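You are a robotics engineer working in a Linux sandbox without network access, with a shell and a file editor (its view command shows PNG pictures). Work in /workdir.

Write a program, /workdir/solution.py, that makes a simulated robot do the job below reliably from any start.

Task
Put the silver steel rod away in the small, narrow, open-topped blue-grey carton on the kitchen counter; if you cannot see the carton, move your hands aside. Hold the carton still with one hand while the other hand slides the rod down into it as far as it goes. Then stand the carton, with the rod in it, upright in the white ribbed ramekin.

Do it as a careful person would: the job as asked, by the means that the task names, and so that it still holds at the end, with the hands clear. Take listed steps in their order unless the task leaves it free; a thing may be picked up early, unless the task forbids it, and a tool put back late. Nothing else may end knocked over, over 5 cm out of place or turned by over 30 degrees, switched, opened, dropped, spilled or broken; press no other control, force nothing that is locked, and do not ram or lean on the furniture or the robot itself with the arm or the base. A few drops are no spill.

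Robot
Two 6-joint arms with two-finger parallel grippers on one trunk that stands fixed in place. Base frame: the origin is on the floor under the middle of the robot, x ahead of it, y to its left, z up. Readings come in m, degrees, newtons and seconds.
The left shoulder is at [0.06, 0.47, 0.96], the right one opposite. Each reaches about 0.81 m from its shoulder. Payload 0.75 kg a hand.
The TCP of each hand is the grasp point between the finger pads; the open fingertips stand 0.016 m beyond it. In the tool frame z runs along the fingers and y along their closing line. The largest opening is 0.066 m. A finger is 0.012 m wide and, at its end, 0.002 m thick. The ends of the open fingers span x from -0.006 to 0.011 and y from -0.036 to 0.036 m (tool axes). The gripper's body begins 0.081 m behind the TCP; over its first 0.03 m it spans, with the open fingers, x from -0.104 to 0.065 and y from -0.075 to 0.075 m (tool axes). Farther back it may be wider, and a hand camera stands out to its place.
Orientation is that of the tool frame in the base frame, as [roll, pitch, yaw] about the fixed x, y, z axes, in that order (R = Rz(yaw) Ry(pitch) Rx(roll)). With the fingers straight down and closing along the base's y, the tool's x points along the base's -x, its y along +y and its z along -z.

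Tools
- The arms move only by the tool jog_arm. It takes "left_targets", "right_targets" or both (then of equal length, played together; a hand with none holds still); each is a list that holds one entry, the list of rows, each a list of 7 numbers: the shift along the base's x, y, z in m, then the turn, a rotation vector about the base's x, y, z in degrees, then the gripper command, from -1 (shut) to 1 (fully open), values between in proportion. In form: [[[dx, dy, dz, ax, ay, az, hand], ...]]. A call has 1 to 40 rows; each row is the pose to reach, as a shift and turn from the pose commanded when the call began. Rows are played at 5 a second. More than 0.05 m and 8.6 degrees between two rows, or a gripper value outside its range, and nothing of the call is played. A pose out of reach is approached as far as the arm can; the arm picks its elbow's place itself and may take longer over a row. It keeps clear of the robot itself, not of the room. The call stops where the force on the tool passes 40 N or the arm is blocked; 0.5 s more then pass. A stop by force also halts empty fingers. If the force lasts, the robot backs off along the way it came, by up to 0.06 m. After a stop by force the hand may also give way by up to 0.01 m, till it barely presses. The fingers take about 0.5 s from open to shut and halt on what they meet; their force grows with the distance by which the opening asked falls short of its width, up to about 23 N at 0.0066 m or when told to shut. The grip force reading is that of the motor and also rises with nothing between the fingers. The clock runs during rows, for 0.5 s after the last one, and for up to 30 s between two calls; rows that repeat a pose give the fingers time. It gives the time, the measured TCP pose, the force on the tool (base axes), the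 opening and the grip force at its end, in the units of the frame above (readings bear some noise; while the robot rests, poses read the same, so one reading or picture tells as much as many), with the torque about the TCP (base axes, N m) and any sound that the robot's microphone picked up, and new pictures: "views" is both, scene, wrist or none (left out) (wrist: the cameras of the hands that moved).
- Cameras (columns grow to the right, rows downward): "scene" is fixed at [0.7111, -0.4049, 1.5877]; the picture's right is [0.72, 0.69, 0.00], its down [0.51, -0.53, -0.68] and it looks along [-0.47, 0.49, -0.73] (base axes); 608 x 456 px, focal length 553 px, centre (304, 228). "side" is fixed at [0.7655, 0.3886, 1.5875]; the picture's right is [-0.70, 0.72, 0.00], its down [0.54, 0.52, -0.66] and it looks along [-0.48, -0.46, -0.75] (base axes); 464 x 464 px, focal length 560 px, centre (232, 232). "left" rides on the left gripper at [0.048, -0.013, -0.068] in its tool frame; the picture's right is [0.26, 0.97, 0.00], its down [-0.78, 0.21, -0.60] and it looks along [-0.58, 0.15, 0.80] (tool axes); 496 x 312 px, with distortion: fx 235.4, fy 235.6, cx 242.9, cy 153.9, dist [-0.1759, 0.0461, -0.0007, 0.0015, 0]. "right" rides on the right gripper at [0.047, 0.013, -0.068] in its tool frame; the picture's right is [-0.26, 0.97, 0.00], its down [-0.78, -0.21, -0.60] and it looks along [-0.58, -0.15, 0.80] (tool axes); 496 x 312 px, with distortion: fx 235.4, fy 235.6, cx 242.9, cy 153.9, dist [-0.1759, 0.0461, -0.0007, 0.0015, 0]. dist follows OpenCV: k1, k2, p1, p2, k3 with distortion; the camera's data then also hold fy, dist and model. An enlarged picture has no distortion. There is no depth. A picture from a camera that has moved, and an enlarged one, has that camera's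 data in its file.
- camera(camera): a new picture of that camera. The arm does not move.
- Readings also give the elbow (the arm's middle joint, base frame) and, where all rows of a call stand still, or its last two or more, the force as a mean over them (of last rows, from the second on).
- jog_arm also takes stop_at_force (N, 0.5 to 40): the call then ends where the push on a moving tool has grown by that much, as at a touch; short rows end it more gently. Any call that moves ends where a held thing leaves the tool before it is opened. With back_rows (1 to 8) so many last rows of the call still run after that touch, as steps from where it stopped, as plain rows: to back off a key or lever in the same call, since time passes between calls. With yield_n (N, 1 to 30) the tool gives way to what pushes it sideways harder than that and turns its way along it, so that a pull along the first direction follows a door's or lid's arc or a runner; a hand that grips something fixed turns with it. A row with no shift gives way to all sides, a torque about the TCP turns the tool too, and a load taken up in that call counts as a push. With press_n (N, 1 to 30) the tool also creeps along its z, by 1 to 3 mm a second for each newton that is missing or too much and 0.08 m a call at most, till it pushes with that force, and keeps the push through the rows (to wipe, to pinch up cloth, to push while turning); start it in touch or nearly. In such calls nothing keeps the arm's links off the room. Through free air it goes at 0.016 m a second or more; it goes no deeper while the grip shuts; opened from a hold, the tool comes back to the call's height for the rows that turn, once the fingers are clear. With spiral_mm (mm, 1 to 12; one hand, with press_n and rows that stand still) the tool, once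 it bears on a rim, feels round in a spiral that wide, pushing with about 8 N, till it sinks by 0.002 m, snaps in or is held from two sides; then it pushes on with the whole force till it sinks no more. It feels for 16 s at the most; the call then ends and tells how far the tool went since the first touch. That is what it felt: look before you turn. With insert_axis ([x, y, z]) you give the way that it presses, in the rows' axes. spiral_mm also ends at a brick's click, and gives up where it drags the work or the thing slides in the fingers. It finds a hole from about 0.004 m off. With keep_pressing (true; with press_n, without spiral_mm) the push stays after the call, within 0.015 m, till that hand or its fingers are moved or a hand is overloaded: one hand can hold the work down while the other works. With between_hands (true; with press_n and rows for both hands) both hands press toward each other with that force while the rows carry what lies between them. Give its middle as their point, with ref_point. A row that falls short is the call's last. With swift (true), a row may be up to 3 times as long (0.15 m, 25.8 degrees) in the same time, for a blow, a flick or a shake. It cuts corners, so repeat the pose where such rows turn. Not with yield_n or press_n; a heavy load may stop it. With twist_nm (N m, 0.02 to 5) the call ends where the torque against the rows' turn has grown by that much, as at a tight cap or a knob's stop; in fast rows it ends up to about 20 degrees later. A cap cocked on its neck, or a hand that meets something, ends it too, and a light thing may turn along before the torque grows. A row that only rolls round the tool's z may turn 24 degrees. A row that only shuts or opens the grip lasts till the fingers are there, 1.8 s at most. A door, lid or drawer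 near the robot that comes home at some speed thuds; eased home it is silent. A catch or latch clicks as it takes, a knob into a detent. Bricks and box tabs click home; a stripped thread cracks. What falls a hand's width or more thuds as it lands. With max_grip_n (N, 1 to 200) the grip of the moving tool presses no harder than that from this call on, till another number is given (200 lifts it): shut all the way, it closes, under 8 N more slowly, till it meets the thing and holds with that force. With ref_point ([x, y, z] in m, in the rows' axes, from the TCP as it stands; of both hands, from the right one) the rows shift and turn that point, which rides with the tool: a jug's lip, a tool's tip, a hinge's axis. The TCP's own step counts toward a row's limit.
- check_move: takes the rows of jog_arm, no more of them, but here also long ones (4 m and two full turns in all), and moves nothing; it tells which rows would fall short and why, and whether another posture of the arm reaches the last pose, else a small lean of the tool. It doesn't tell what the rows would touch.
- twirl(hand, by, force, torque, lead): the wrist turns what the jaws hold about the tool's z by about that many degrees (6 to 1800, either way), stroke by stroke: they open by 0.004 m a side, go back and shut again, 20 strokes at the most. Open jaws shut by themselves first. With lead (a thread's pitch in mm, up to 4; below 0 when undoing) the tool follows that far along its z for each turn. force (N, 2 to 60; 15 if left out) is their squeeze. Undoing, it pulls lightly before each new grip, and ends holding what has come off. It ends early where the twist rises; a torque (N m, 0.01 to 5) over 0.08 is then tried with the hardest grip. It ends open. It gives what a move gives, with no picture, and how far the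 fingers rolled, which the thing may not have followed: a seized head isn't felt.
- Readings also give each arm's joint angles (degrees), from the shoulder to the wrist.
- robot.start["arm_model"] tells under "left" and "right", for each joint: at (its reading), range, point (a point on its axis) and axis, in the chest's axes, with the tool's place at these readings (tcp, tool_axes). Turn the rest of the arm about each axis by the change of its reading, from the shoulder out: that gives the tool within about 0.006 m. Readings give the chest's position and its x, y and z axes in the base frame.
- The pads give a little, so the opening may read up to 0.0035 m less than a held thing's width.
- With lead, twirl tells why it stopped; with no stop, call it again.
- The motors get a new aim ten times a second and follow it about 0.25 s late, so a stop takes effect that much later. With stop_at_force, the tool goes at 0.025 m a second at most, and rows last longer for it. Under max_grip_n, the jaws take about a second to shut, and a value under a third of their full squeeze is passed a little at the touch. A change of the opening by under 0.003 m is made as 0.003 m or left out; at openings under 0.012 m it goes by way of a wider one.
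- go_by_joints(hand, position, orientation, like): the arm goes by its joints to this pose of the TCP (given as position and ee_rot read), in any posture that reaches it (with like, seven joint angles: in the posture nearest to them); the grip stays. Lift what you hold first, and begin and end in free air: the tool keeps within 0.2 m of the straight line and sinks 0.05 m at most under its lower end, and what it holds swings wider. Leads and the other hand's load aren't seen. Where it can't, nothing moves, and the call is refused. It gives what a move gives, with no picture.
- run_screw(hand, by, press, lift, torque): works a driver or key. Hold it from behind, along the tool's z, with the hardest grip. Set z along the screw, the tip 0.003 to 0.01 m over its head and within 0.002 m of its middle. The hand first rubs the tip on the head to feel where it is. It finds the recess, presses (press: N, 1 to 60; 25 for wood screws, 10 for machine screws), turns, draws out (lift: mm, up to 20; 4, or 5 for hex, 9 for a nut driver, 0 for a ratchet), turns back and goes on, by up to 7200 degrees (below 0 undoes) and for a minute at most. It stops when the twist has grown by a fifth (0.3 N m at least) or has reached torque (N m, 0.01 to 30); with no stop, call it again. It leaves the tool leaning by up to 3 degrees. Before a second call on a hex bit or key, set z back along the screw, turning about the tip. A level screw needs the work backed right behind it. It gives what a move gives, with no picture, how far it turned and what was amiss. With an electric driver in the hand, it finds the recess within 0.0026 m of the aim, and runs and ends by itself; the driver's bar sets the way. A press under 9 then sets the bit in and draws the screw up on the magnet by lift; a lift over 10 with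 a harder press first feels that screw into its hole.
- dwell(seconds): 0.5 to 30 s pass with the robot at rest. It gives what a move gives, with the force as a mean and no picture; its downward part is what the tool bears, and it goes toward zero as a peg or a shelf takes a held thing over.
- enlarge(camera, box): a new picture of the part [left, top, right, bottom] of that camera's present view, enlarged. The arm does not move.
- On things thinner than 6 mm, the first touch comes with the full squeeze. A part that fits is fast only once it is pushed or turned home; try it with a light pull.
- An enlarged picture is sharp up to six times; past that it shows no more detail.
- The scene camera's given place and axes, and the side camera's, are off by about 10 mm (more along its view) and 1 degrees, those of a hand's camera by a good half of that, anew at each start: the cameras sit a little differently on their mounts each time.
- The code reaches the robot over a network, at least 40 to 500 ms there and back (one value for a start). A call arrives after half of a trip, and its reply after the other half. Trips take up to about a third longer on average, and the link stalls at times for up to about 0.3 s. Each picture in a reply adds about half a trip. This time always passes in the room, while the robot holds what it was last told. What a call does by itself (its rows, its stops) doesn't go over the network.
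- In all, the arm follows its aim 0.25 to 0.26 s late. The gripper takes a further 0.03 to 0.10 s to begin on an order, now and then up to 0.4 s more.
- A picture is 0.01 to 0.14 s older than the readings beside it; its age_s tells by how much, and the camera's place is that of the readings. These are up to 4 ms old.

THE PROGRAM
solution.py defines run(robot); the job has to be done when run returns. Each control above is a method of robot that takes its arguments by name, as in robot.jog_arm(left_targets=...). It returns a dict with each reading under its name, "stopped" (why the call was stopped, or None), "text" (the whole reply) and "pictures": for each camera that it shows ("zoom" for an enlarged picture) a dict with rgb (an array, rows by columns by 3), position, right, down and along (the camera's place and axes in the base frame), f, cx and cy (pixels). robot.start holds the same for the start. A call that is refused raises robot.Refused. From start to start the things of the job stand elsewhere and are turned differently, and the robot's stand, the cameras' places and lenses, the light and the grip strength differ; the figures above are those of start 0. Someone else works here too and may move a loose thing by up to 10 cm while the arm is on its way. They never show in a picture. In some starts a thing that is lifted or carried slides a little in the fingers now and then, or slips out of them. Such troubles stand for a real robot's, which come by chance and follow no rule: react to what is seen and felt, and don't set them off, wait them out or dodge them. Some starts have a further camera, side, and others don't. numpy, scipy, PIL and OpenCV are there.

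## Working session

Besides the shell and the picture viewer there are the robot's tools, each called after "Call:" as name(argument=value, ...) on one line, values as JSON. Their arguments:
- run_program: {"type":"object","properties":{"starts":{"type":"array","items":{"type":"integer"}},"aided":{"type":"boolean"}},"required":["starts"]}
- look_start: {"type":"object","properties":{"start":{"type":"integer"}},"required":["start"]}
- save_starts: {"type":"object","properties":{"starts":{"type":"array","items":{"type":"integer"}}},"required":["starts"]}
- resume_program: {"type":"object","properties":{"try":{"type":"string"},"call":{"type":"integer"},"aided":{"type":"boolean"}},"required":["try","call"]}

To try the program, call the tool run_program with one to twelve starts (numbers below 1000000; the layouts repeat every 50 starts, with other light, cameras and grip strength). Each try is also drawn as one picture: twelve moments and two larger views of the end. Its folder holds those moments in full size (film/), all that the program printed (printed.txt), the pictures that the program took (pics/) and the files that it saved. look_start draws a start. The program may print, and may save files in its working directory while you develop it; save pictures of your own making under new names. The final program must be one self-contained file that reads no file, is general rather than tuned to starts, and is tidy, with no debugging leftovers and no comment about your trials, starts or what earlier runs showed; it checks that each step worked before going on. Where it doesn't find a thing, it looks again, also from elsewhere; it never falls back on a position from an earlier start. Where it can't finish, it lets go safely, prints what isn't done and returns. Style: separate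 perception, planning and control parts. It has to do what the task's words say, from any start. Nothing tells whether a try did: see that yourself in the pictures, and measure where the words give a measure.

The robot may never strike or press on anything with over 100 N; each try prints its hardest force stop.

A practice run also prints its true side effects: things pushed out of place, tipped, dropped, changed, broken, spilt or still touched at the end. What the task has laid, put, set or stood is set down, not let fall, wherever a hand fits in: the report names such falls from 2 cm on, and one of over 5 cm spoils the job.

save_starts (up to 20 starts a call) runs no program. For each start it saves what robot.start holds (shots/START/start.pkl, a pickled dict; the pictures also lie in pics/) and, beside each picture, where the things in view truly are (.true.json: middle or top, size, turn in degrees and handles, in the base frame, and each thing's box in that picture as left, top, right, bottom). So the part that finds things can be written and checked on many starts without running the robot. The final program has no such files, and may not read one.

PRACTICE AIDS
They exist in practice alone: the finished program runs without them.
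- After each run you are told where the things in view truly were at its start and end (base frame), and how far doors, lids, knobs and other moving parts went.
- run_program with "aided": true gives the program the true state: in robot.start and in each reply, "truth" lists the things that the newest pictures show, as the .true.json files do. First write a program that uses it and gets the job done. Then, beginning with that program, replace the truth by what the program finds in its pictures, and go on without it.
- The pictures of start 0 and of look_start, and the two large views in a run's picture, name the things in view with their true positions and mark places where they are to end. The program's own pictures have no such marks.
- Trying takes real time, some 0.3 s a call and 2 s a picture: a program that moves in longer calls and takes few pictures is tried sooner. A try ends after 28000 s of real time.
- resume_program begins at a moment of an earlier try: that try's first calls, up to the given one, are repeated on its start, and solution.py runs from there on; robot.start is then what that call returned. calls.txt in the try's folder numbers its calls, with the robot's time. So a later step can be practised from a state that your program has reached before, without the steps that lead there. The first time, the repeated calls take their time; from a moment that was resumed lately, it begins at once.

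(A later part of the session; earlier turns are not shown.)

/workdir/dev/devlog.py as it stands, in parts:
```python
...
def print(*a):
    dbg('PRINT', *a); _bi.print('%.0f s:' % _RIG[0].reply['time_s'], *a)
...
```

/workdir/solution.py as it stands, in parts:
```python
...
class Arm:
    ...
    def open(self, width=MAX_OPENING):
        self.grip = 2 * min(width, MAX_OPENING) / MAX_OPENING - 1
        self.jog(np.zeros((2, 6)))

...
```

View /workdir/runs/033_start47/film.png

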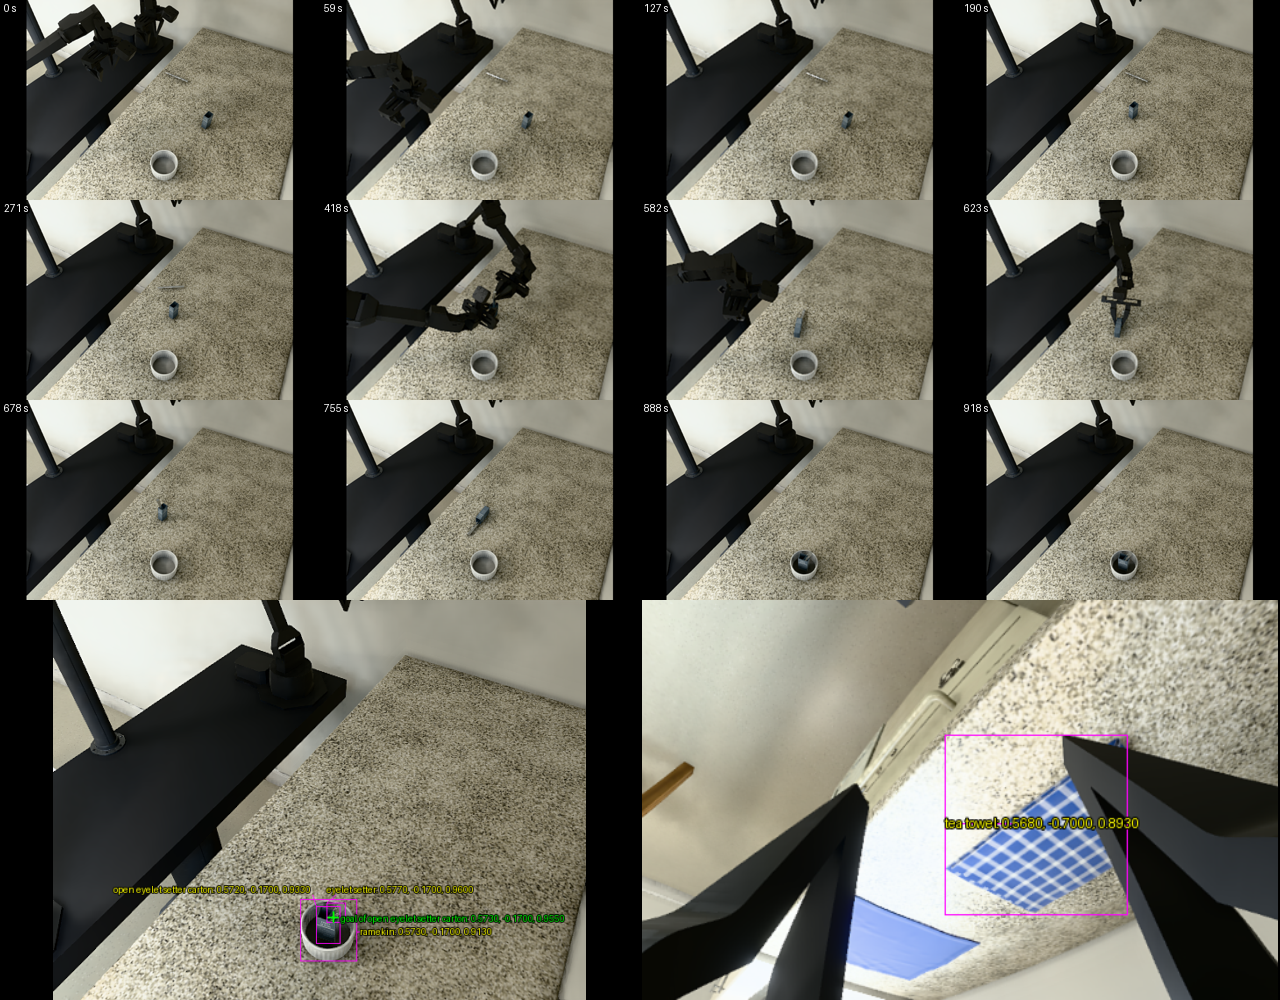

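View /workdir/runs/033_start46/film.png

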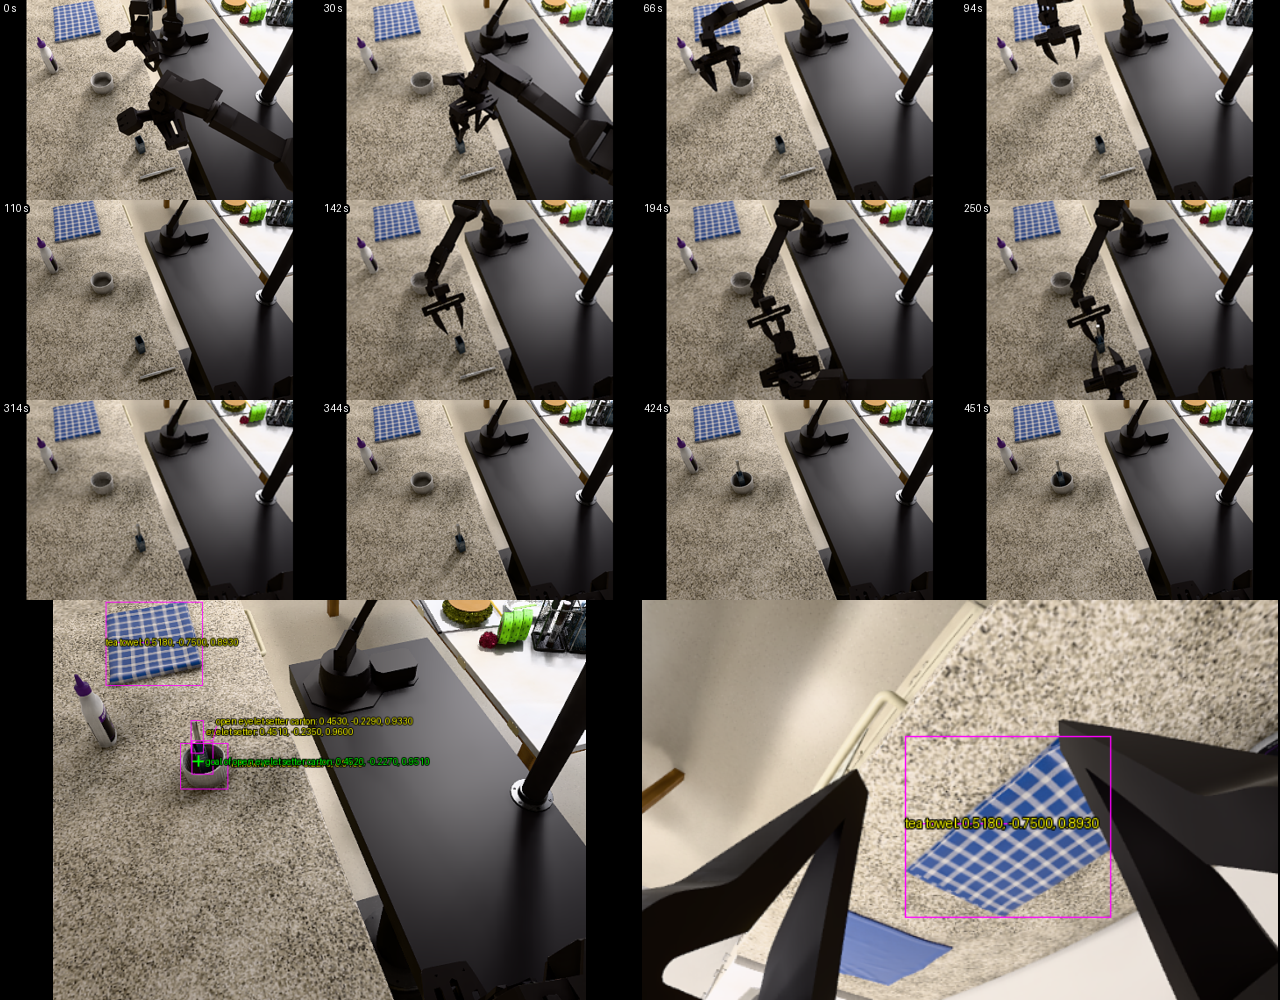

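```bash
cd /workdir && sed -n 1380,1870p solution.py; ls runs/033_start47 runs/033_start47/film
```

```text
        for first in range(0, len(poses) - 1, 40):
            moves = [difference(poses[first], pose) for pose in poses[first + 1:first + 41]]
            stopped = self.jog([[*shift, *np.degrees(rotation)] for shift, rotation in moves])["stopped"]
            if stopped:
                raise Mishap(f"the {self.hand} arm was stopped: {stopped}")

    def slide(self, pose, pace=GENTLE):
        """Move in a straight line."""
        path = np.array(list(straight(self.hand, [self.pose, pose])))
        if np.abs(np.diff(path, axis=0)).max() > 0.8:
            raise Mishap(f"the {self.hand} wrist would have to swing round")
        self.follow(path[1:], pace)

    def settle(self, pose, tolerance=0.0015, point=PAD):
        """Correct the pose until a point of the tool frame is within the tolerance of its place."""
        pace, before = SLOW, np.zeros(3)
        for attempt in range(5):
            miss = place(self.pose, point) - place(pose, point)
            if np.linalg.norm(miss) < tolerance and np.linalg.norm(difference(self.pose, pose)[1]) < 12 * tolerance:
                return
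            if miss @ before < -2 * tolerance ** 2:  # overshot
                pace = DAMPED
            elif np.linalg.norm(miss) > 0.006 and attempt > 1:
                raise Mishap(f"something is in the way of the {self.hand} hand")
            self.slide(pose, pace)
            before = miss

    def feel_down(self, pose, beyond=0.014):
        """Go down to a pose in steps until something bears the hand. Returns how far above it that was."""
        pressed = 0.0
        while (above := self.pose[2, 3] - pose[2, 3]) > -beyond:
            step = 0.004 if pressed > 0.005 else np.clip(above - 0.006, 0.004, 0.016)
            aim = shifted(pose, (above - step) * UP)
            self.slide(aim, SLOW)
            short = self.pose[2, 3] - aim[2, 3]
            pressed = pressed + short if short > 0.0016 else 0.0
            if pressed > 0.006 and step - short < 0.0016:
                self.jog([[0, 0, pressed, 0, 0, 0]])
                return above - step + short
        return above

    def lean(self, depth):
        """Bear down lightly until the next move."""
        self.leaning += depth
        self.jog([[0, 0, -depth, 0, 0, 0]])

    def open(self, width=MAX_OPENING):
        self.grip = 2 * min(width, MAX_OPENING) / MAX_OPENING - 1
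        self.jog(np.zeros((2, 6)))

    def close(self, force):
        self.grip = -1.0
        self.jog(np.zeros((3, 6)), max_grip_n=force)


class Rig:
    """The robot: its latest readings, its arms and its calibrated cameras."""

    def __init__(self, robot):
        self.robot, self.reply = robot, robot.start
        self.calibration = Calibration()
        self.arms = {hand: Arm(self, hand) for hand in HANDS}

    def call(self, tool, **arguments):
        try:
            reply = getattr(self.robot, tool)(**arguments)
        except self.robot.Refused as refusal:
            raise Mishap(f"{tool} was refused: {refusal}") from refusal
        if "left_position" in reply:
            self.reply = reply
        return reply

    def calibrated(self, picture, camera):
        arms = {hand: (arm.read_joints, arm.width) for hand, arm in self.arms.items()}
        return self.calibration.apply(View(picture, camera, arms))

    def view(self, camera):
        return self.calibrated(self.call("camera", camera=camera)["pictures"][camera], camera)

    def zoom(self, body, margin=0.02):
        """Enlarged scene views of a body: one, or none where the camera does not cover it."""
        wide = self.calibrated(self.robot.start["pictures"]["scene"], "scene")
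        pixels = wide.project(body[:, :3])
        if not wide.inside(pixels).any():
            return []
        size = np.array(wide.rgb.shape[1::-1])
        border = (margin + body[:, 3].max()) * wide.scale(body[:, :3].mean(0))
        half = size * np.clip(((np.ptp(pixels, axis=0) / 2 + border) / size).max(), 1 / 12, 1 / 2)
        middle = np.clip((pixels.min(0) + pixels.max(0)) / 2, half, size - half)
        box = [int(round(value)) for value in (*(middle - half), *(middle + half))]
        return [self.calibrated(self.call("enlarge", camera="scene", box=box)["pictures"]["zoom"], "scene")]


# ======================================================================================
# Control: looking, handling and the job
# ======================================================================================

GRIP_FORCE = {CARTON: 20, ROD: 200}
ATTEMPTS = 24
PATIENCE = 4  # looks in a row that lead to no step


class Body:
    """Moves the arms through free air, among the things it knows and with what it holds."""

    def __init__(self, robot):
        self.rig = Rig(robot)
        self.arms = self.rig.arms
        self.held = {}  # the grasp of each hand that holds something
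        self.known = World()

    @property
    def world(self):
        for hand, grasp in self.held.items():
            self.known = self.known.with_pose(grasp.thing, self.arms[hand].pose @ np.linalg.inv(grasp.offset))
        return self.known

    def holds(self, arm):
        return arm.hand in self.held and arm.width > self.held[arm.hand].width - 0.005

    def carried(self, arm):
        return self.world.group(self.held[arm.hand].thing) if arm.hand in self.held else ()

    def load(self, arm):
        """The body of what a hand carries, in its tool frame."""
        return placed(np.linalg.inv(arm.pose), self.world.body(*self.carried(arm)))

    def obstacles(self, arm):
        others = (other.body for other in self.arms.values() if other != arm)
        return joined(self.world.body_without(*self.carried(arm)), *others)

    def travel(self, arm, joints):
        path = route(self.world, arm.hand, arm.joints, joints, arm.width, self.obstacles(arm), self.load(arm))
        if path is None:
            raise Mishap(f"the {arm.hand} arm has no free way")
        arm.follow(path, GENTLE if arm.hand in self.held else FAST)

    def park(self, arm):
        """Draw an empty hand back from whatever is near it and put it aside."""
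        if np.abs(arm.joints - PARKED[arm.hand]).max() < 0.1:
            return
        if gap(arm.body, self.world.body_without()) < 0.025 or arm.pose[2, 3] < COUNTER_Z + 0.07:
            high, near, _ = way_in(arm.hand, arm.pose)
            arm.slide(near)
            arm.slide(high)
        self.travel(arm, PARKED[arm.hand])

    def glance(self, point):
        """Close views of a point from the hands that are free."""
        views = []
        for hand, arm in self.arms.items():
            joints = None if hand in self.held else plan_glance(self.world, hand, point, self.obstacles(arm))
            if joints is not None:
                arm.open()
                self.travel(arm, joints)
                views.append(self.rig.view(hand))
                self.park(arm)
        return views

    def tour(self):
        """A scene view and, unless something is held, views of the counter from both hands."""
        views = []
        for arm in () if self.held else self.arms.values():
            for joints in SURVEY * MIRROR[arm.hand]:
                self.travel(arm, joints)
                views.append(self.rig.view(arm.hand))
            self.travel(arm, SURVEY[0] * MIRROR[arm.hand])
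            self.travel(arm, PARKED[arm.hand])
        return [self.rig.view("scene"), *views]


class Observer(Body):
    """Keeps what is known about the things up to date."""

    surveyed = False
    rod_offered = False  # whether the rod has been brought to the carton, and so may be in it
    wary = False  # whether something has gone wrong since the last look

    def survey(self):
        """Calibrate cameras and arms against each other, map the counter and find the things."""
        views = self.tour()
        self.rig.calibration.learn(views[0], views[1:])
        if min(self.rig.calibration.matched(hand) for hand in HANDS) < 4:
            raise Mishap("too few pictures of the counter could be matched")
        self.known.front, feet = map_counter(views)
        self.find(RAMEKIN, CARTON, ROD)
        self.known.clutter, self.surveyed = clutter_at(feet, self.known), True

    def pictures_of(self, thing, pose, hands=(), earlier=()):
        """Close views of a place, in which the other things hide what lies behind them."""
        earlier = sharpest([view for view in earlier if view.name in HANDS], place(pose, thing.middle), 3)
        views = [*earlier, *self.rig.zoom(placed(pose, thing.body)), *(self.rig.view(hand) for hand in hands)]
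        return [view.behind(self.world.body_without(thing)) for view in views]

    def rod_in_carton(self, hands=(), earlier=()):
        """The rod's pose if it is seen to stick out of the carton, or None."""
        carton = self.world.poses[CARTON]
        found = fit_in_carton(self.pictures_of(ROD, rods_in(carton)[0], hands, earlier), carton)
        return found.pose if found.merit > ROD_HEAD.least_merit else None

    def examine(self, thing, guess, views, shift, lead):
        """The best fit of a resting thing near a guess. With views from several sides, a carton may lean."""
        closer = self.pictures_of(thing, guess, earlier=views)
        found = fit_at_rest(thing, closer, guess, shift, lead)
        if (thing is CARTON and found.merit < CARTON.sure_merit and len(closer) > 2
                and gap(placed(guess, CARTON.body), self.world.body(RAMEKIN)) < 0.06):
            propped = best_fit(CARTON, closer, propped_cartons(place(found.pose, CARTON.middle)), PROPPED)
            return propped if propped.merit > found.merit + 2 * CLEAR_LEAD else found
        return found

    def search(self, thing, views):
        """A thing's pose, looked for where it is expected and then wherever the views show its like, or None."""
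        if thing is ROD and self.rod_offered and (pose := self.rod_in_carton(earlier=views)) is not None:
            return pose
        best, bar = None, thing.least_merit
        if thing in self.world.poses:
            found = self.examine(thing, at_rest(self.world, thing), views, 0.008, CLEAR_LEAD)
            if found.merit > bar:
                best, bar = found.pose, found.merit + CLEAR_LEAD
        if bar < thing.sure_merit:
            rest = [view.behind(self.world.body_without(thing) + [0, 0, 0, 0.005]) for view in views]
            for guesses in thing.sightings(rest, self.world.front):
                rough = best_fit(thing, sharpest(rest, place(guesses[0], thing.middle)), guesses, rough_doubt(thing))
                found = self.examine(thing, rough.pose, views, 0.004, 0)
                if found.merit > bar:
                    best, bar = found.pose, found.merit
        return best

    def looks_for(self, thing):
        """Ever more views: from the scene camera, from close by where a thing is expected, and from all around."""
        views = [self.rig.view("scene")]
        if not (thing is CARTON and self.wary):  # from a single viewpoint, a fallen carton may seem to stand
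            yield views
        if thing is ROD and self.rod_offered:
            yield (views := views + self.glance(place(self.world.poses[CARTON], CARTON_SIZE[2] * UP)))
        elif thing in self.world.poses:
            yield (views := views + self.glance(place(at_rest(self.world, thing), thing.middle)))
        yield views + self.tour()

    def find(self, *things):
        """Locate resting things, looking as thoroughly as it takes."""
        for thing in things:
            poses = (self.search(thing, views) for views in self.looks_for(thing))
            if (pose := next((pose for pose in poses if pose is not None), None)) is None:
                raise Mishap(f"the {thing.name} is not to be seen")
            self.world.poses[thing] = pose

    def measure_tilt(self):
        """Look at the standing carton from close by, since a slight tilt does not show from a single viewpoint."""
        pose = at_rest(self.world, CARTON)
        views = self.pictures_of(CARTON, pose, earlier=self.glance(place(pose, CARTON.middle)))
        upright, tipped = (fit(CARTON, views, pose, doubt) for doubt in (on_counter(CARTON, 0.006), TIPPED))
        if tipped.merit > max(upright.merit + CLEAR_LEAD, CARTON.least_merit):
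            self.known = self.world.with_pose(CARTON, tipped.pose)
            self.find(ROD)

    def shift_of(self, thing, arm):
        """Look at a resting thing from close by. Returns how far it is from its known place, as far as can be seen."""
        pose = self.world.poses[thing]
        views = self.pictures_of(thing, pose, [arm.hand])
        found = fit_at_rest(thing, views, pose, 0.006)
        if found.merit < thing.least_merit:
            return np.inf if found.seen > 0.3 and found.quality < thing.least_merit else 0.0
        self.known = self.world.with_pose(thing, found.pose)
        return displacement(thing, pose, found.pose)

    def slip_in(self, arm, *helpers, unseen=0.0):
        """Measure a held thing in the fingers. Returns by how much it has slid, or `unseen`."""
        grasp = self.held[arm.hand]
        thing, pose = grasp.thing, self.world.poses[grasp.thing]

        def measure(*side_views):
            if not self.holds(arm):
                raise Mishap(f"the {thing.name} has slipped out of the fingers")
            views = self.pictures_of(thing, pose, [arm.hand, *(helper.hand for helper in helpers)])
            return fit_in_fingers(thing, [*views, *side_views], arm.pose, pose)

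        found = measure()
        doubtful = found.merit < thing.least_merit or displacement(thing, pose, found.pose) > 0.008
        if doubtful and found.seen < WELL_SEEN and len(self.held) == 1:
            found = measure(*self.glance(place(found.pose, thing.middle)))
        if found.merit < 0.8 * thing.least_merit:
            return unseen
        grasp.offset = np.linalg.solve(found.pose, arm.pose)
        return displacement(thing, pose, found.pose)


class Worker(Observer):
    """The skills, and the job that is made of them."""

    idle_looks = 0

    def take(self, grasp):
        """Close the fingers on a thing, looking at it once more before each part of the approach."""
        arm, thing = self.arms[grasp.hand], grasp.thing

        def stages():
            return way_in(arm.hand, grasp.tool(self.world))

        arm.open(grasp.opening)
        self.travel(arm, inverse(arm.hand, stages()[0]))
        for stage in (1, 2):
            if self.shift_of(thing, arm) > 0.012:
                raise Mishap(f"the {thing.name} is not where it was seen before")
            arm.slide(blend(arm.pose, stages()[stage], 0.75))
            arm.slide(stages()[stage], SLOW)
        arm.settle(stages()[2])
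        arm.close(GRIP_FORCE[thing])
        if thing is ROD and 0.005 < arm.width < grasp.width - 0.0023:
            self.world.poses[ROD] = reversed_rod(self.world.poses[ROD])
            raise Mishap("the fingers have closed on the rod's thin end")
        if not grasp.width - 0.0045 < arm.width < grasp.width + 0.002:
            self.world.missed[arm.hand].append(arm.joints)
            raise Mishap(f"the fingers did not get the {thing.name} as planned")
        pose = pinched(arm.pose, self.world.poses[thing])
        views = self.pictures_of(thing, pose, [arm.hand])
        found = fit(thing, views, pose, on_counter(thing, 0.002, 0.02), reluctance=0.01)
        pose = found.pose if found.merit > thing.least_merit else pose
        self.held[arm.hand] = replace(grasp, offset=np.linalg.solve(pose, arm.pose), skew=np.eye(4), origin=pose)

    def let_go(self, arm):
        """Open the fingers a little, then wide, and withdraw the hand."""
        world = self.world
        if arm.hand in self.held and not self.holds(arm):
            thing = self.held[arm.hand].thing
            self.known = world.with_pose(thing, at_rest(world, thing))
        self.held.pop(arm.hand, None)
        if arm.grip == -1:
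            width = arm.width
            arm.open(width + 0.008)
            arm.open(width + PLAY)
        self.park(arm)

    def carry(self, arm, goals, target=None):
        """Set a held thing down at the best of the goals, replanning if it slides or its target moves."""
        grasp = self.held[arm.hand]
        for _ in range(5):
            if target and self.shift_of(target, arm) == np.inf:
                self.find(target)
            plan = plan_carry(self.world, [grasp], goals(self.world))[1]
            if plan is None:
                self.world.missed[arm.hand].append(arm.joints)
                raise Mishap(f"there is no way to carry the {grasp.thing.name}")
            for stage in plan.stages:
                arm.slide(stage)
                if self.slip_in(arm) > 0.005 or (target and self.shift_of(target, arm) > 0.006):
                    break
            else:
                if any(abs(arm.feel_down(plan.goal @ grasp.offset)) < 0.007 for _ in range(2)):
                    return self.let_go(arm)
                arm.slide(plan.stages[-1], SLOW)
                if target:
                    self.find(target)
        raise Mishap(f"the {grasp.thing.name} does not come to rest where it should")

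    def rod_stages(self, aside=(0, 0, 0)):
        """The left hand's way down into the carton, aimed so far from its middle."""
        left, right = self.arms["left"], self.arms["right"]
        offset, carton = self.held["left"].offset, self.world.poses[CARTON]
        heading = plan_insertion(self.world, right.body, offset, left.joints)[1]
        if heading is None:
            raise Mishap("the rod cannot be brought over the carton")
        return [shifted(pose, carton[:3, :3] @ aside) for pose in way_down(carton, heading, offset)]

    def line_up(self, aside):
        """Hold the rod upright over the carton's mouth. Returns the tool's poses there and at the bottom."""
        left, right = self.arms["left"], self.arms["right"]
        for _ in range(4):
            side, over, home = self.rod_stages(aside)
            if np.abs(inverse("left", over) - left.joints).max() > 0.8:
                self.travel(left, inverse("left", side))
            left.slide(over, SLOW)
            left.settle(over, point=place(np.linalg.inv(self.held["left"].offset), ROD_LENGTH * UP))
            if self.slip_in(left, right, unseen=np.inf) < 0.003:
                return over, home
        raise Mishap("the rod is not seen to line up with the carton")

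    def insert(self):
        """Turn the rod upright over the held carton and slide it down until it stands on the floor."""
        left, right = self.arms["left"], self.arms["right"]
        left.slide(shifted(left.pose, 0.03 * UP))
        self.slip_in(left)
        self.rod_offered = True
        side = self.rod_stages()[0]
        for pose in way_up(self.world, left.pose, side, self.obstacles(left), self.load(left)):
            left.slide(pose)
        self.travel(left, inverse("left", side))
        self.slip_in(right)
        self.slip_in(left, right)
        for aside in ([0, 0, 0], [0, 0, 0], 0.003 * Y, -0.003 * Y, 0.006 * X, -0.006 * X):
            over, home = self.line_up(aside)
            above = left.feel_down(home)
            self.slip_in(left, right)
            if above > -0.01 and self.world.rod_depth > CARTON_DEPTH - 0.007:
                return
            left.slide(over, SLOW)
            self.slip_in(left, right)
        raise Mishap("the rod does not go into the carton")

    def pack(self, hold, pick):
        """Hold the carton, put the rod in, and take both to the ramekin."""
        left, right = self.arms["left"], self.arms["right"]
        self.take(hold)
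        right.lean(0.005)
        self.take(pick)
        self.insert()
        self.let_go(left)
        pose = self.rod_in_carton(["right"])
        if pose is None:
            raise Mishap("the rod is not to be seen in the carton")
        self.world.poses[ROD] = pose
        if plan_carry(self.world, [self.held["right"]], ramekin_goals(self.world))[0] < hold.cost + REGRASP:
            self.carry(right, ramekin_goals, RAMEKIN)

    def deliver(self, carry):
        self.take(carry.grasp)
        self.carry(self.arms[carry.grasp.hand], ramekin_goals, RAMEKIN)

    def move(self, grasp, goals):
        self.take(grasp)
        self.carry(self.arms[grasp.hand], lambda world: goals)

    def reseat(self, grasp):
        """Push the rod back into the fallen carton."""
        arm, shifts = self.arms[grasp.hand], way_back_in(self.world, grasp)
        self.take(grasp)
        for pose in [shifted(arm.pose, shift) for shift in shifts]:
            arm.slide(pose, SLOW)
        self.let_go(arm)

    def put_back(self, arm):
        """Set a held thing down where it was taken from."""
        grasp = self.held[arm.hand]
        down = grasp.origin @ grasp.offset
        if displacement(grasp.thing, grasp.origin, self.world.poses[grasp.thing]) > 0.01:
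            arm.slide(shifted(arm.pose, max(0.0, COUNTER_Z + 0.1 - arm.pose[2, 3]) * UP))
            self.travel(arm, inverse(arm.hand, shifted(down, 0.03 * UP)))
            arm.feel_down(down)

    def put_down(self, arm):
        """Set a held thing down on whatever is under it."""
        arm.feel_down(shifted(arm.pose, -height_of(self.world.body(self.held[arm.hand].thing)) * UP))

    def withdraw(self):
        """Put down what the hands hold and move them aside."""
        for arm in self.arms.values():
            for way in (self.put_back, self.put_down):
                with suppress(Mishap):
                    if self.holds(arm):
                        way(arm)
                    break
            self.let_go(arm)

    def advance(self):
        """Look at the counter and take the next step. Returns False when the job is seen to be done."""
        self.idle_looks += 1
        self.withdraw()
        if self.surveyed:
            self.find(RAMEKIN, CARTON, ROD)
        else:
            self.survey()
        self.wary = False
        if not self.world.undone():
            self.measure_tilt()
        if not self.world.undone():
            return False
        step = plan_next(self.world)
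        if step is None:
            raise Mishap("the things lie where the hands cannot work with them")
        skill, arguments = step
        self.world.steps.append(skill)
        self.idle_looks = 0
        getattr(self, skill)(*arguments)
        return True


def run(robot):
    worker = Worker(robot)
    for _ in range(ATTEMPTS):
        try:
            if not worker.advance():
                print("The rod is in the carton, and the carton stands in the ramekin.")
                return
        except Mishap as mishap:
            print(f"Trouble: {mishap}.")
            worker.wary = True
            if worker.idle_looks == PATIENCE:
                break
    with suppress(Mishap):
        worker.withdraw()
    print("Not done:", ", ".join(worker.world.undone()) or "the result could not be confirmed")
runs/033_start47:
calls.txt
film
film.png
pics
printed.txt
solution.py

runs/033_start47/film:
00_0s.png
01_59s.png
02_127s.png
03_190s.png
04_271s.png
05_418s.png
06_582s.png
07_623s.png
08_678s.png
09_755s.png
10_888s.png
11_918s.png
```

```bash
cd /workdir && for d in runs/032_start4* runs/033_start4*; do cmp solution.py $d/solution.py && echo "$d same; $(grep -c 'left the tool' $d/printed.txt) slips; $(grep -c Trouble $d/printed.txt) troubles"; done
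python - <<'E'
import glob, numpy as np
from PIL import Image, ImageDraw
tiles=[]
for d in sorted(glob.glob('runs/032_start4*')+glob.glob('runs/033_start4*')):
    z=sorted(p for p in glob.glob(d+'/pics/*zoom*.png'))
    f=sorted(glob.glob(d+'/film/*.png'))[-1]
    src=z[-2] if len(z)>1 else f
    im=Image.open(src).convert('RGB').resize((380,285))
    ImageDraw.Draw(im).text((4,4),d[-7:]+' '+src.split('/')[-1],fill=(255,255,0))
    tiles.append(im)
W=Image.new('RGB',(380*4,285*3))
for i,t in enumerate(tiles): W.paste(t,(380*(i%4),285*(i//4)))
W.save('view/final_ends.png')
E
```

```text
runs/032_start40 same; 0 slips; 1 troubles
runs/032_start41 same; 0 slips; 0 troubles
runs/032_start42 same; 0 slips; 0 troubles
runs/032_start43 same; 2 slips; 2 troubles
runs/032_start44 same; 0 slips; 0 troubles
runs/033_start45 same; 0 slips; 0 troubles
runs/033_start46 same; 0 slips; 1 troubles
runs/033_start47 same; 2 slips; 3 troubles
runs/033_start48 same; 0 slips; 0 troubles
runs/033_start49 same; 0 slips; 0 troubles
```

View /workdir/view/final_ends.png

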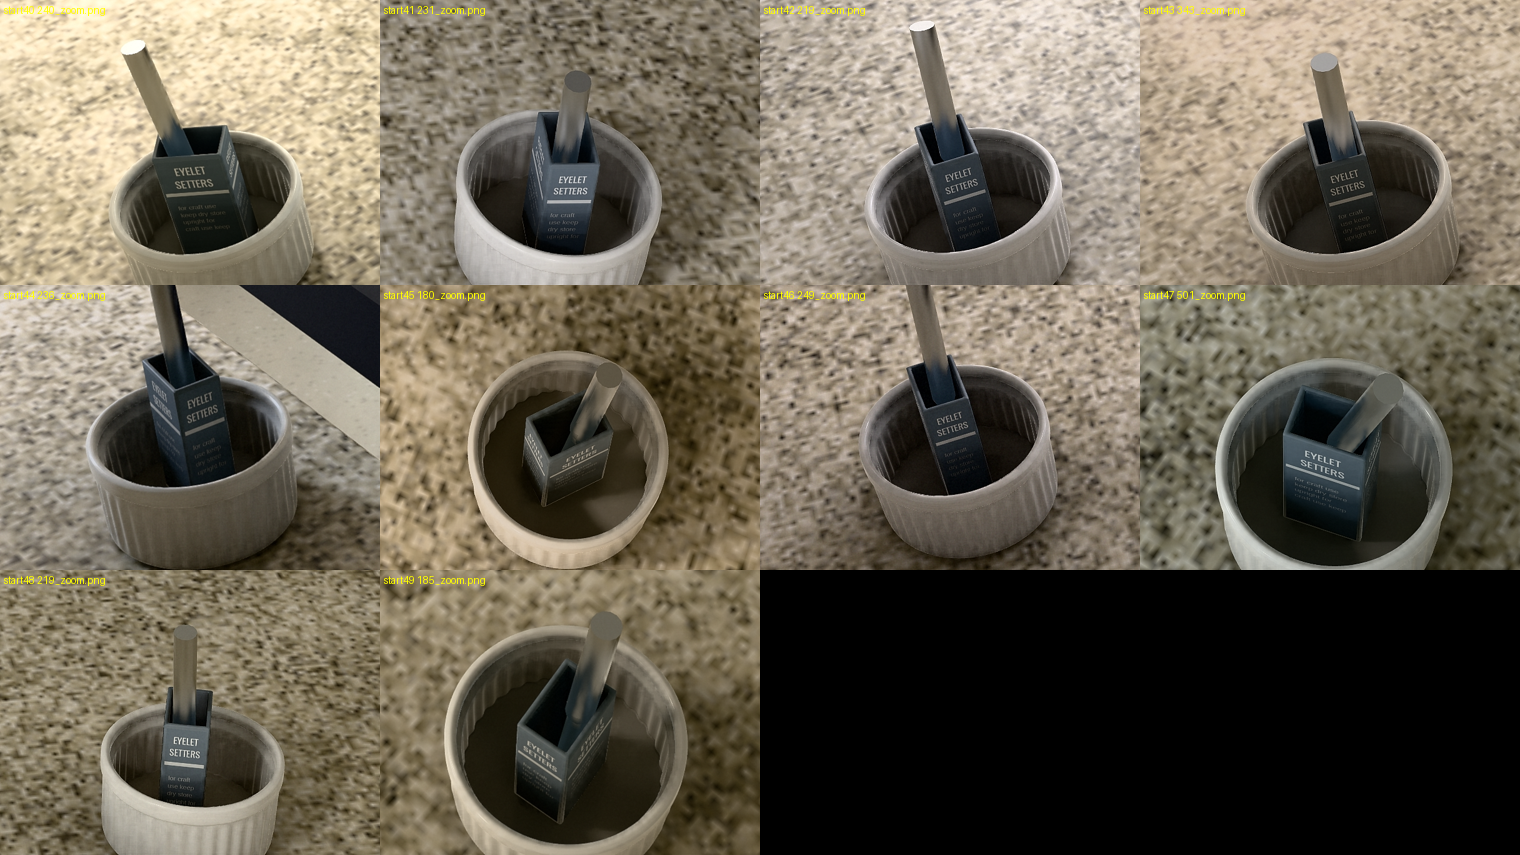

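```bash
cd /workdir && head -5 runs/032_start43/calls.txt | cut -c1-220; grep -n -i -E "left the tool|stopped" runs/032_start43/calls.txt | cut -c1-220 | head; echo; grep -n -E "max_grip" runs/032_start43/calls.txt | cut -c1-60,150-400 | head -20; ls runs/032_start43/film; ls runs/032_start40/film
```

```text
1 3.4 s jog_arm
2 8.5 s jog_arm
3 12.0 s jog_arm
4 12.1 s camera
5 18.1 s jog_arm

00_0s.png
01_46s.png
02_83s.png
03_116s.png
04_164s.png
05_200s.png
06_273s.png
07_358s.png
08_438s.png
09_513s.png
10_580s.png
11_607s.png
00_0s.png
01_31s.png
02_67s.png
03_95s.png
04_111s.png
05_144s.png
06_193s.png
07_226s.png
08_271s.png
09_335s.png
10_427s.png
11_454s.png
```

View /workdir/runs/032_start40/film.png

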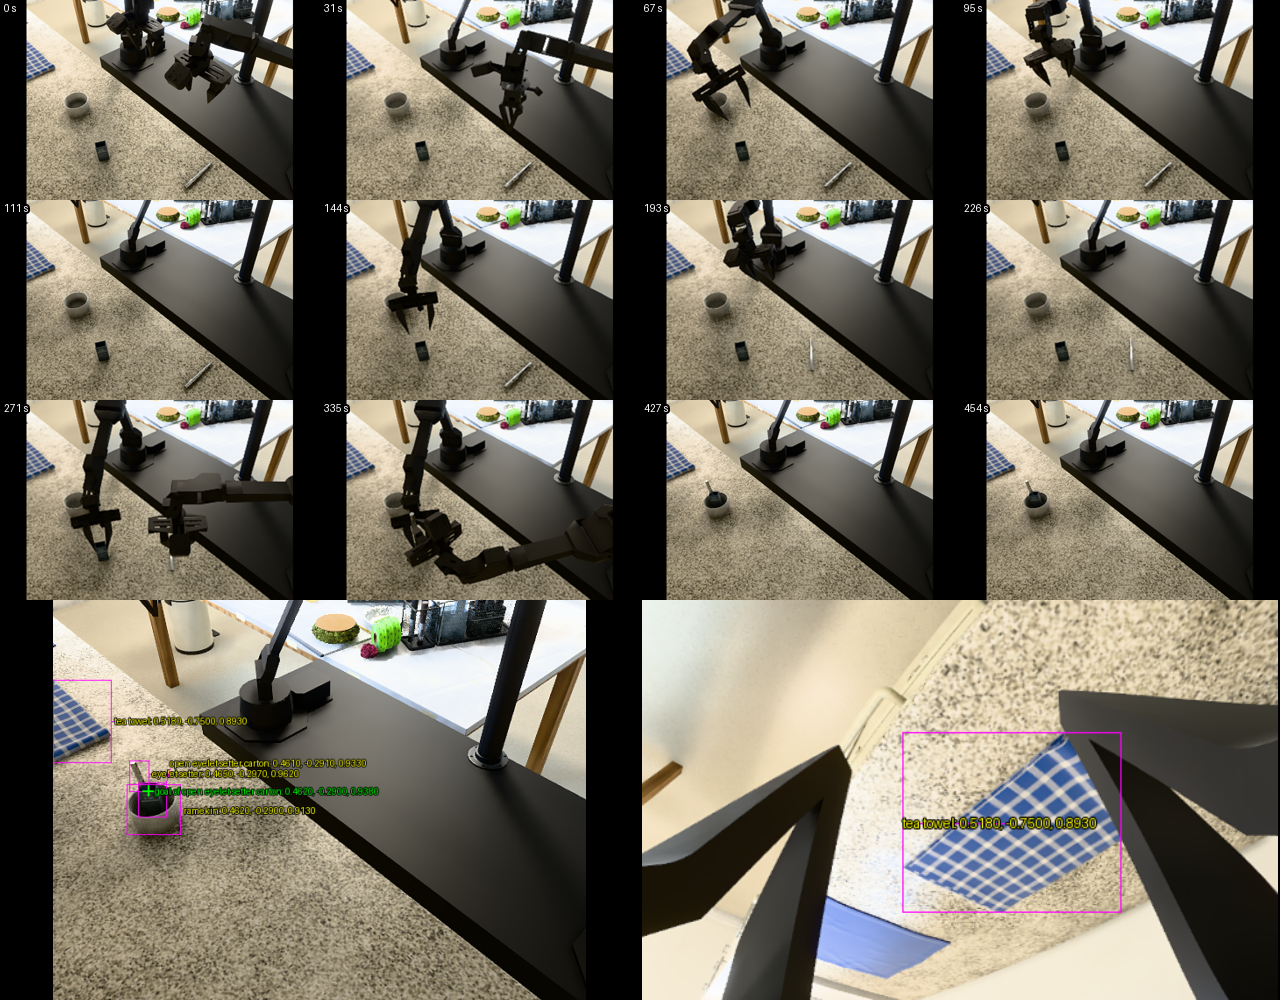

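```bash
cd /workdir && ls runs/032_start43/pics | grep png | tr '\n' ' ' | cut -c1-2500; python - <<'E'
import glob
from PIL import Image, ImageDraw
ps=sorted(glob.glob('runs/032_start43/pics/*.png'))
sel=[p for p in ps if ('left' in p.split('/')[-1] or 'scene' in p.split('/')[-1]) and 60<=int(p.split('/')[-1][:3])<=260]
print(len(sel))
sel=sel[:42]
W=Image.new('RGB',(250*7,165*6))
for i,p in enumerate(sel):
    im=Image.open(p).convert('RGB').resize((250,165)); ImageDraw.Draw(im).text((3,3),p.split('/')[-1],fill=(255,255,0)); W.paste(im,(250*(i%7),165*(i//7)))
W.save('view/s43.png')
E
```

```text
000_left.png 000_right.png 000_scene.png 000_side.png 005_left.png 008_left.png 011_left.png 014_left.png 017_left.png 019_left.png 027_right.png 030_right.png 033_right.png 036_right.png 039_right.png 041_right.png 047_scene.png 048_scene.png 049_zoom.png 050_zoom.png 051_zoom.png 052_scene.png 053_zoom.png 054_zoom.png 055_zoom.png 057_scene.png 058_zoom.png 059_zoom.png 060_zoom.png 061_zoom.png 065_zoom.png 066_left.png 070_zoom.png 071_left.png 076_zoom.png 077_left.png 079_zoom.png 080_left.png 087_zoom.png 088_left.png 090_zoom.png 091_left.png 093_zoom.png 094_left.png 109_scene.png 110_zoom.png 111_scene.png 112_zoom.png 113_scene.png 114_zoom.png 117_zoom.png 118_right.png 122_zoom.png 123_right.png 128_zoom.png 129_right.png 133_zoom.png 134_left.png 137_zoom.png 138_left.png 144_zoom.png 145_left.png 159_scene.png 160_zoom.png 161_scene.png 164_left.png 169_right.png 171_zoom.png 172_scene.png 173_zoom.png 176_zoom.png 177_right.png 180_zoom.png 181_right.png 186_zoom.png 187_right.png 191_zoom.png 192_left.png 196_zoom.png 197_left.png 201_zoom.png 202_left.png 204_zoom.png 205_left.png 220_scene.png 221_zoom.png 222_scene.png 225_left.png 229_right.png 232_zoom.png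 233_scene.png 234_zoom.png 235_zoom.png 238_zoom.png 239_right.png 242_zoom.png 243_right.png 249_zoom.png 250_right.png 254_zoom.png 255_left.png 258_zoom.png 259_left.png 265_zoom.png 266_left.png 268_zoom.png 269_left.png 277_zoom.png 278_right.png 279_zoom.png 280_left.png 281_right.png 286_zoom.png 287_left.png 288_right.png 299_zoom.png 300_left.png 301_right.png 307_zoom.png 308_right.png 309_zoom.png 310_right.png 312_zoom.png 313_right.png 314_zoom.png 315_right.png 319_zoom.png 320_right.png 321_zoom.png 322_right.png 338_scene.png 339_zoom.png 340_scene.png 341_zoom.png 342_scene.png 343_zoom.png 346_left.png 350_right.png 352_zoom.png 
27
```

View /workdir/view/s43.png

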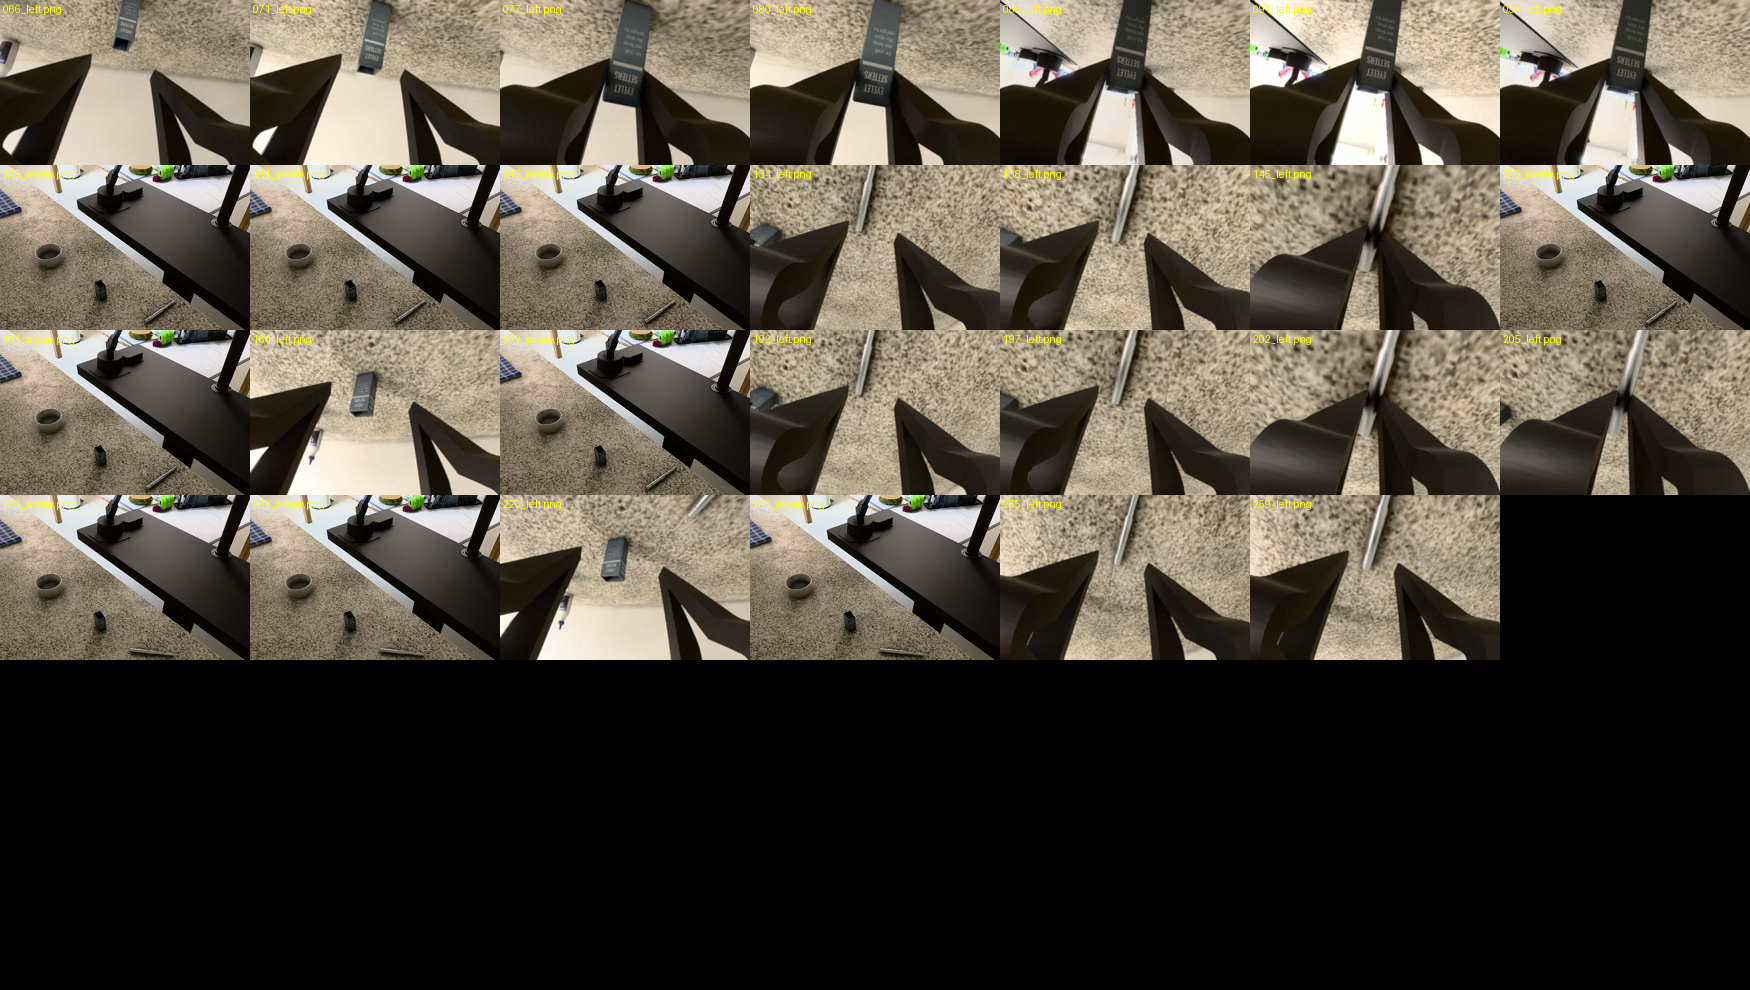

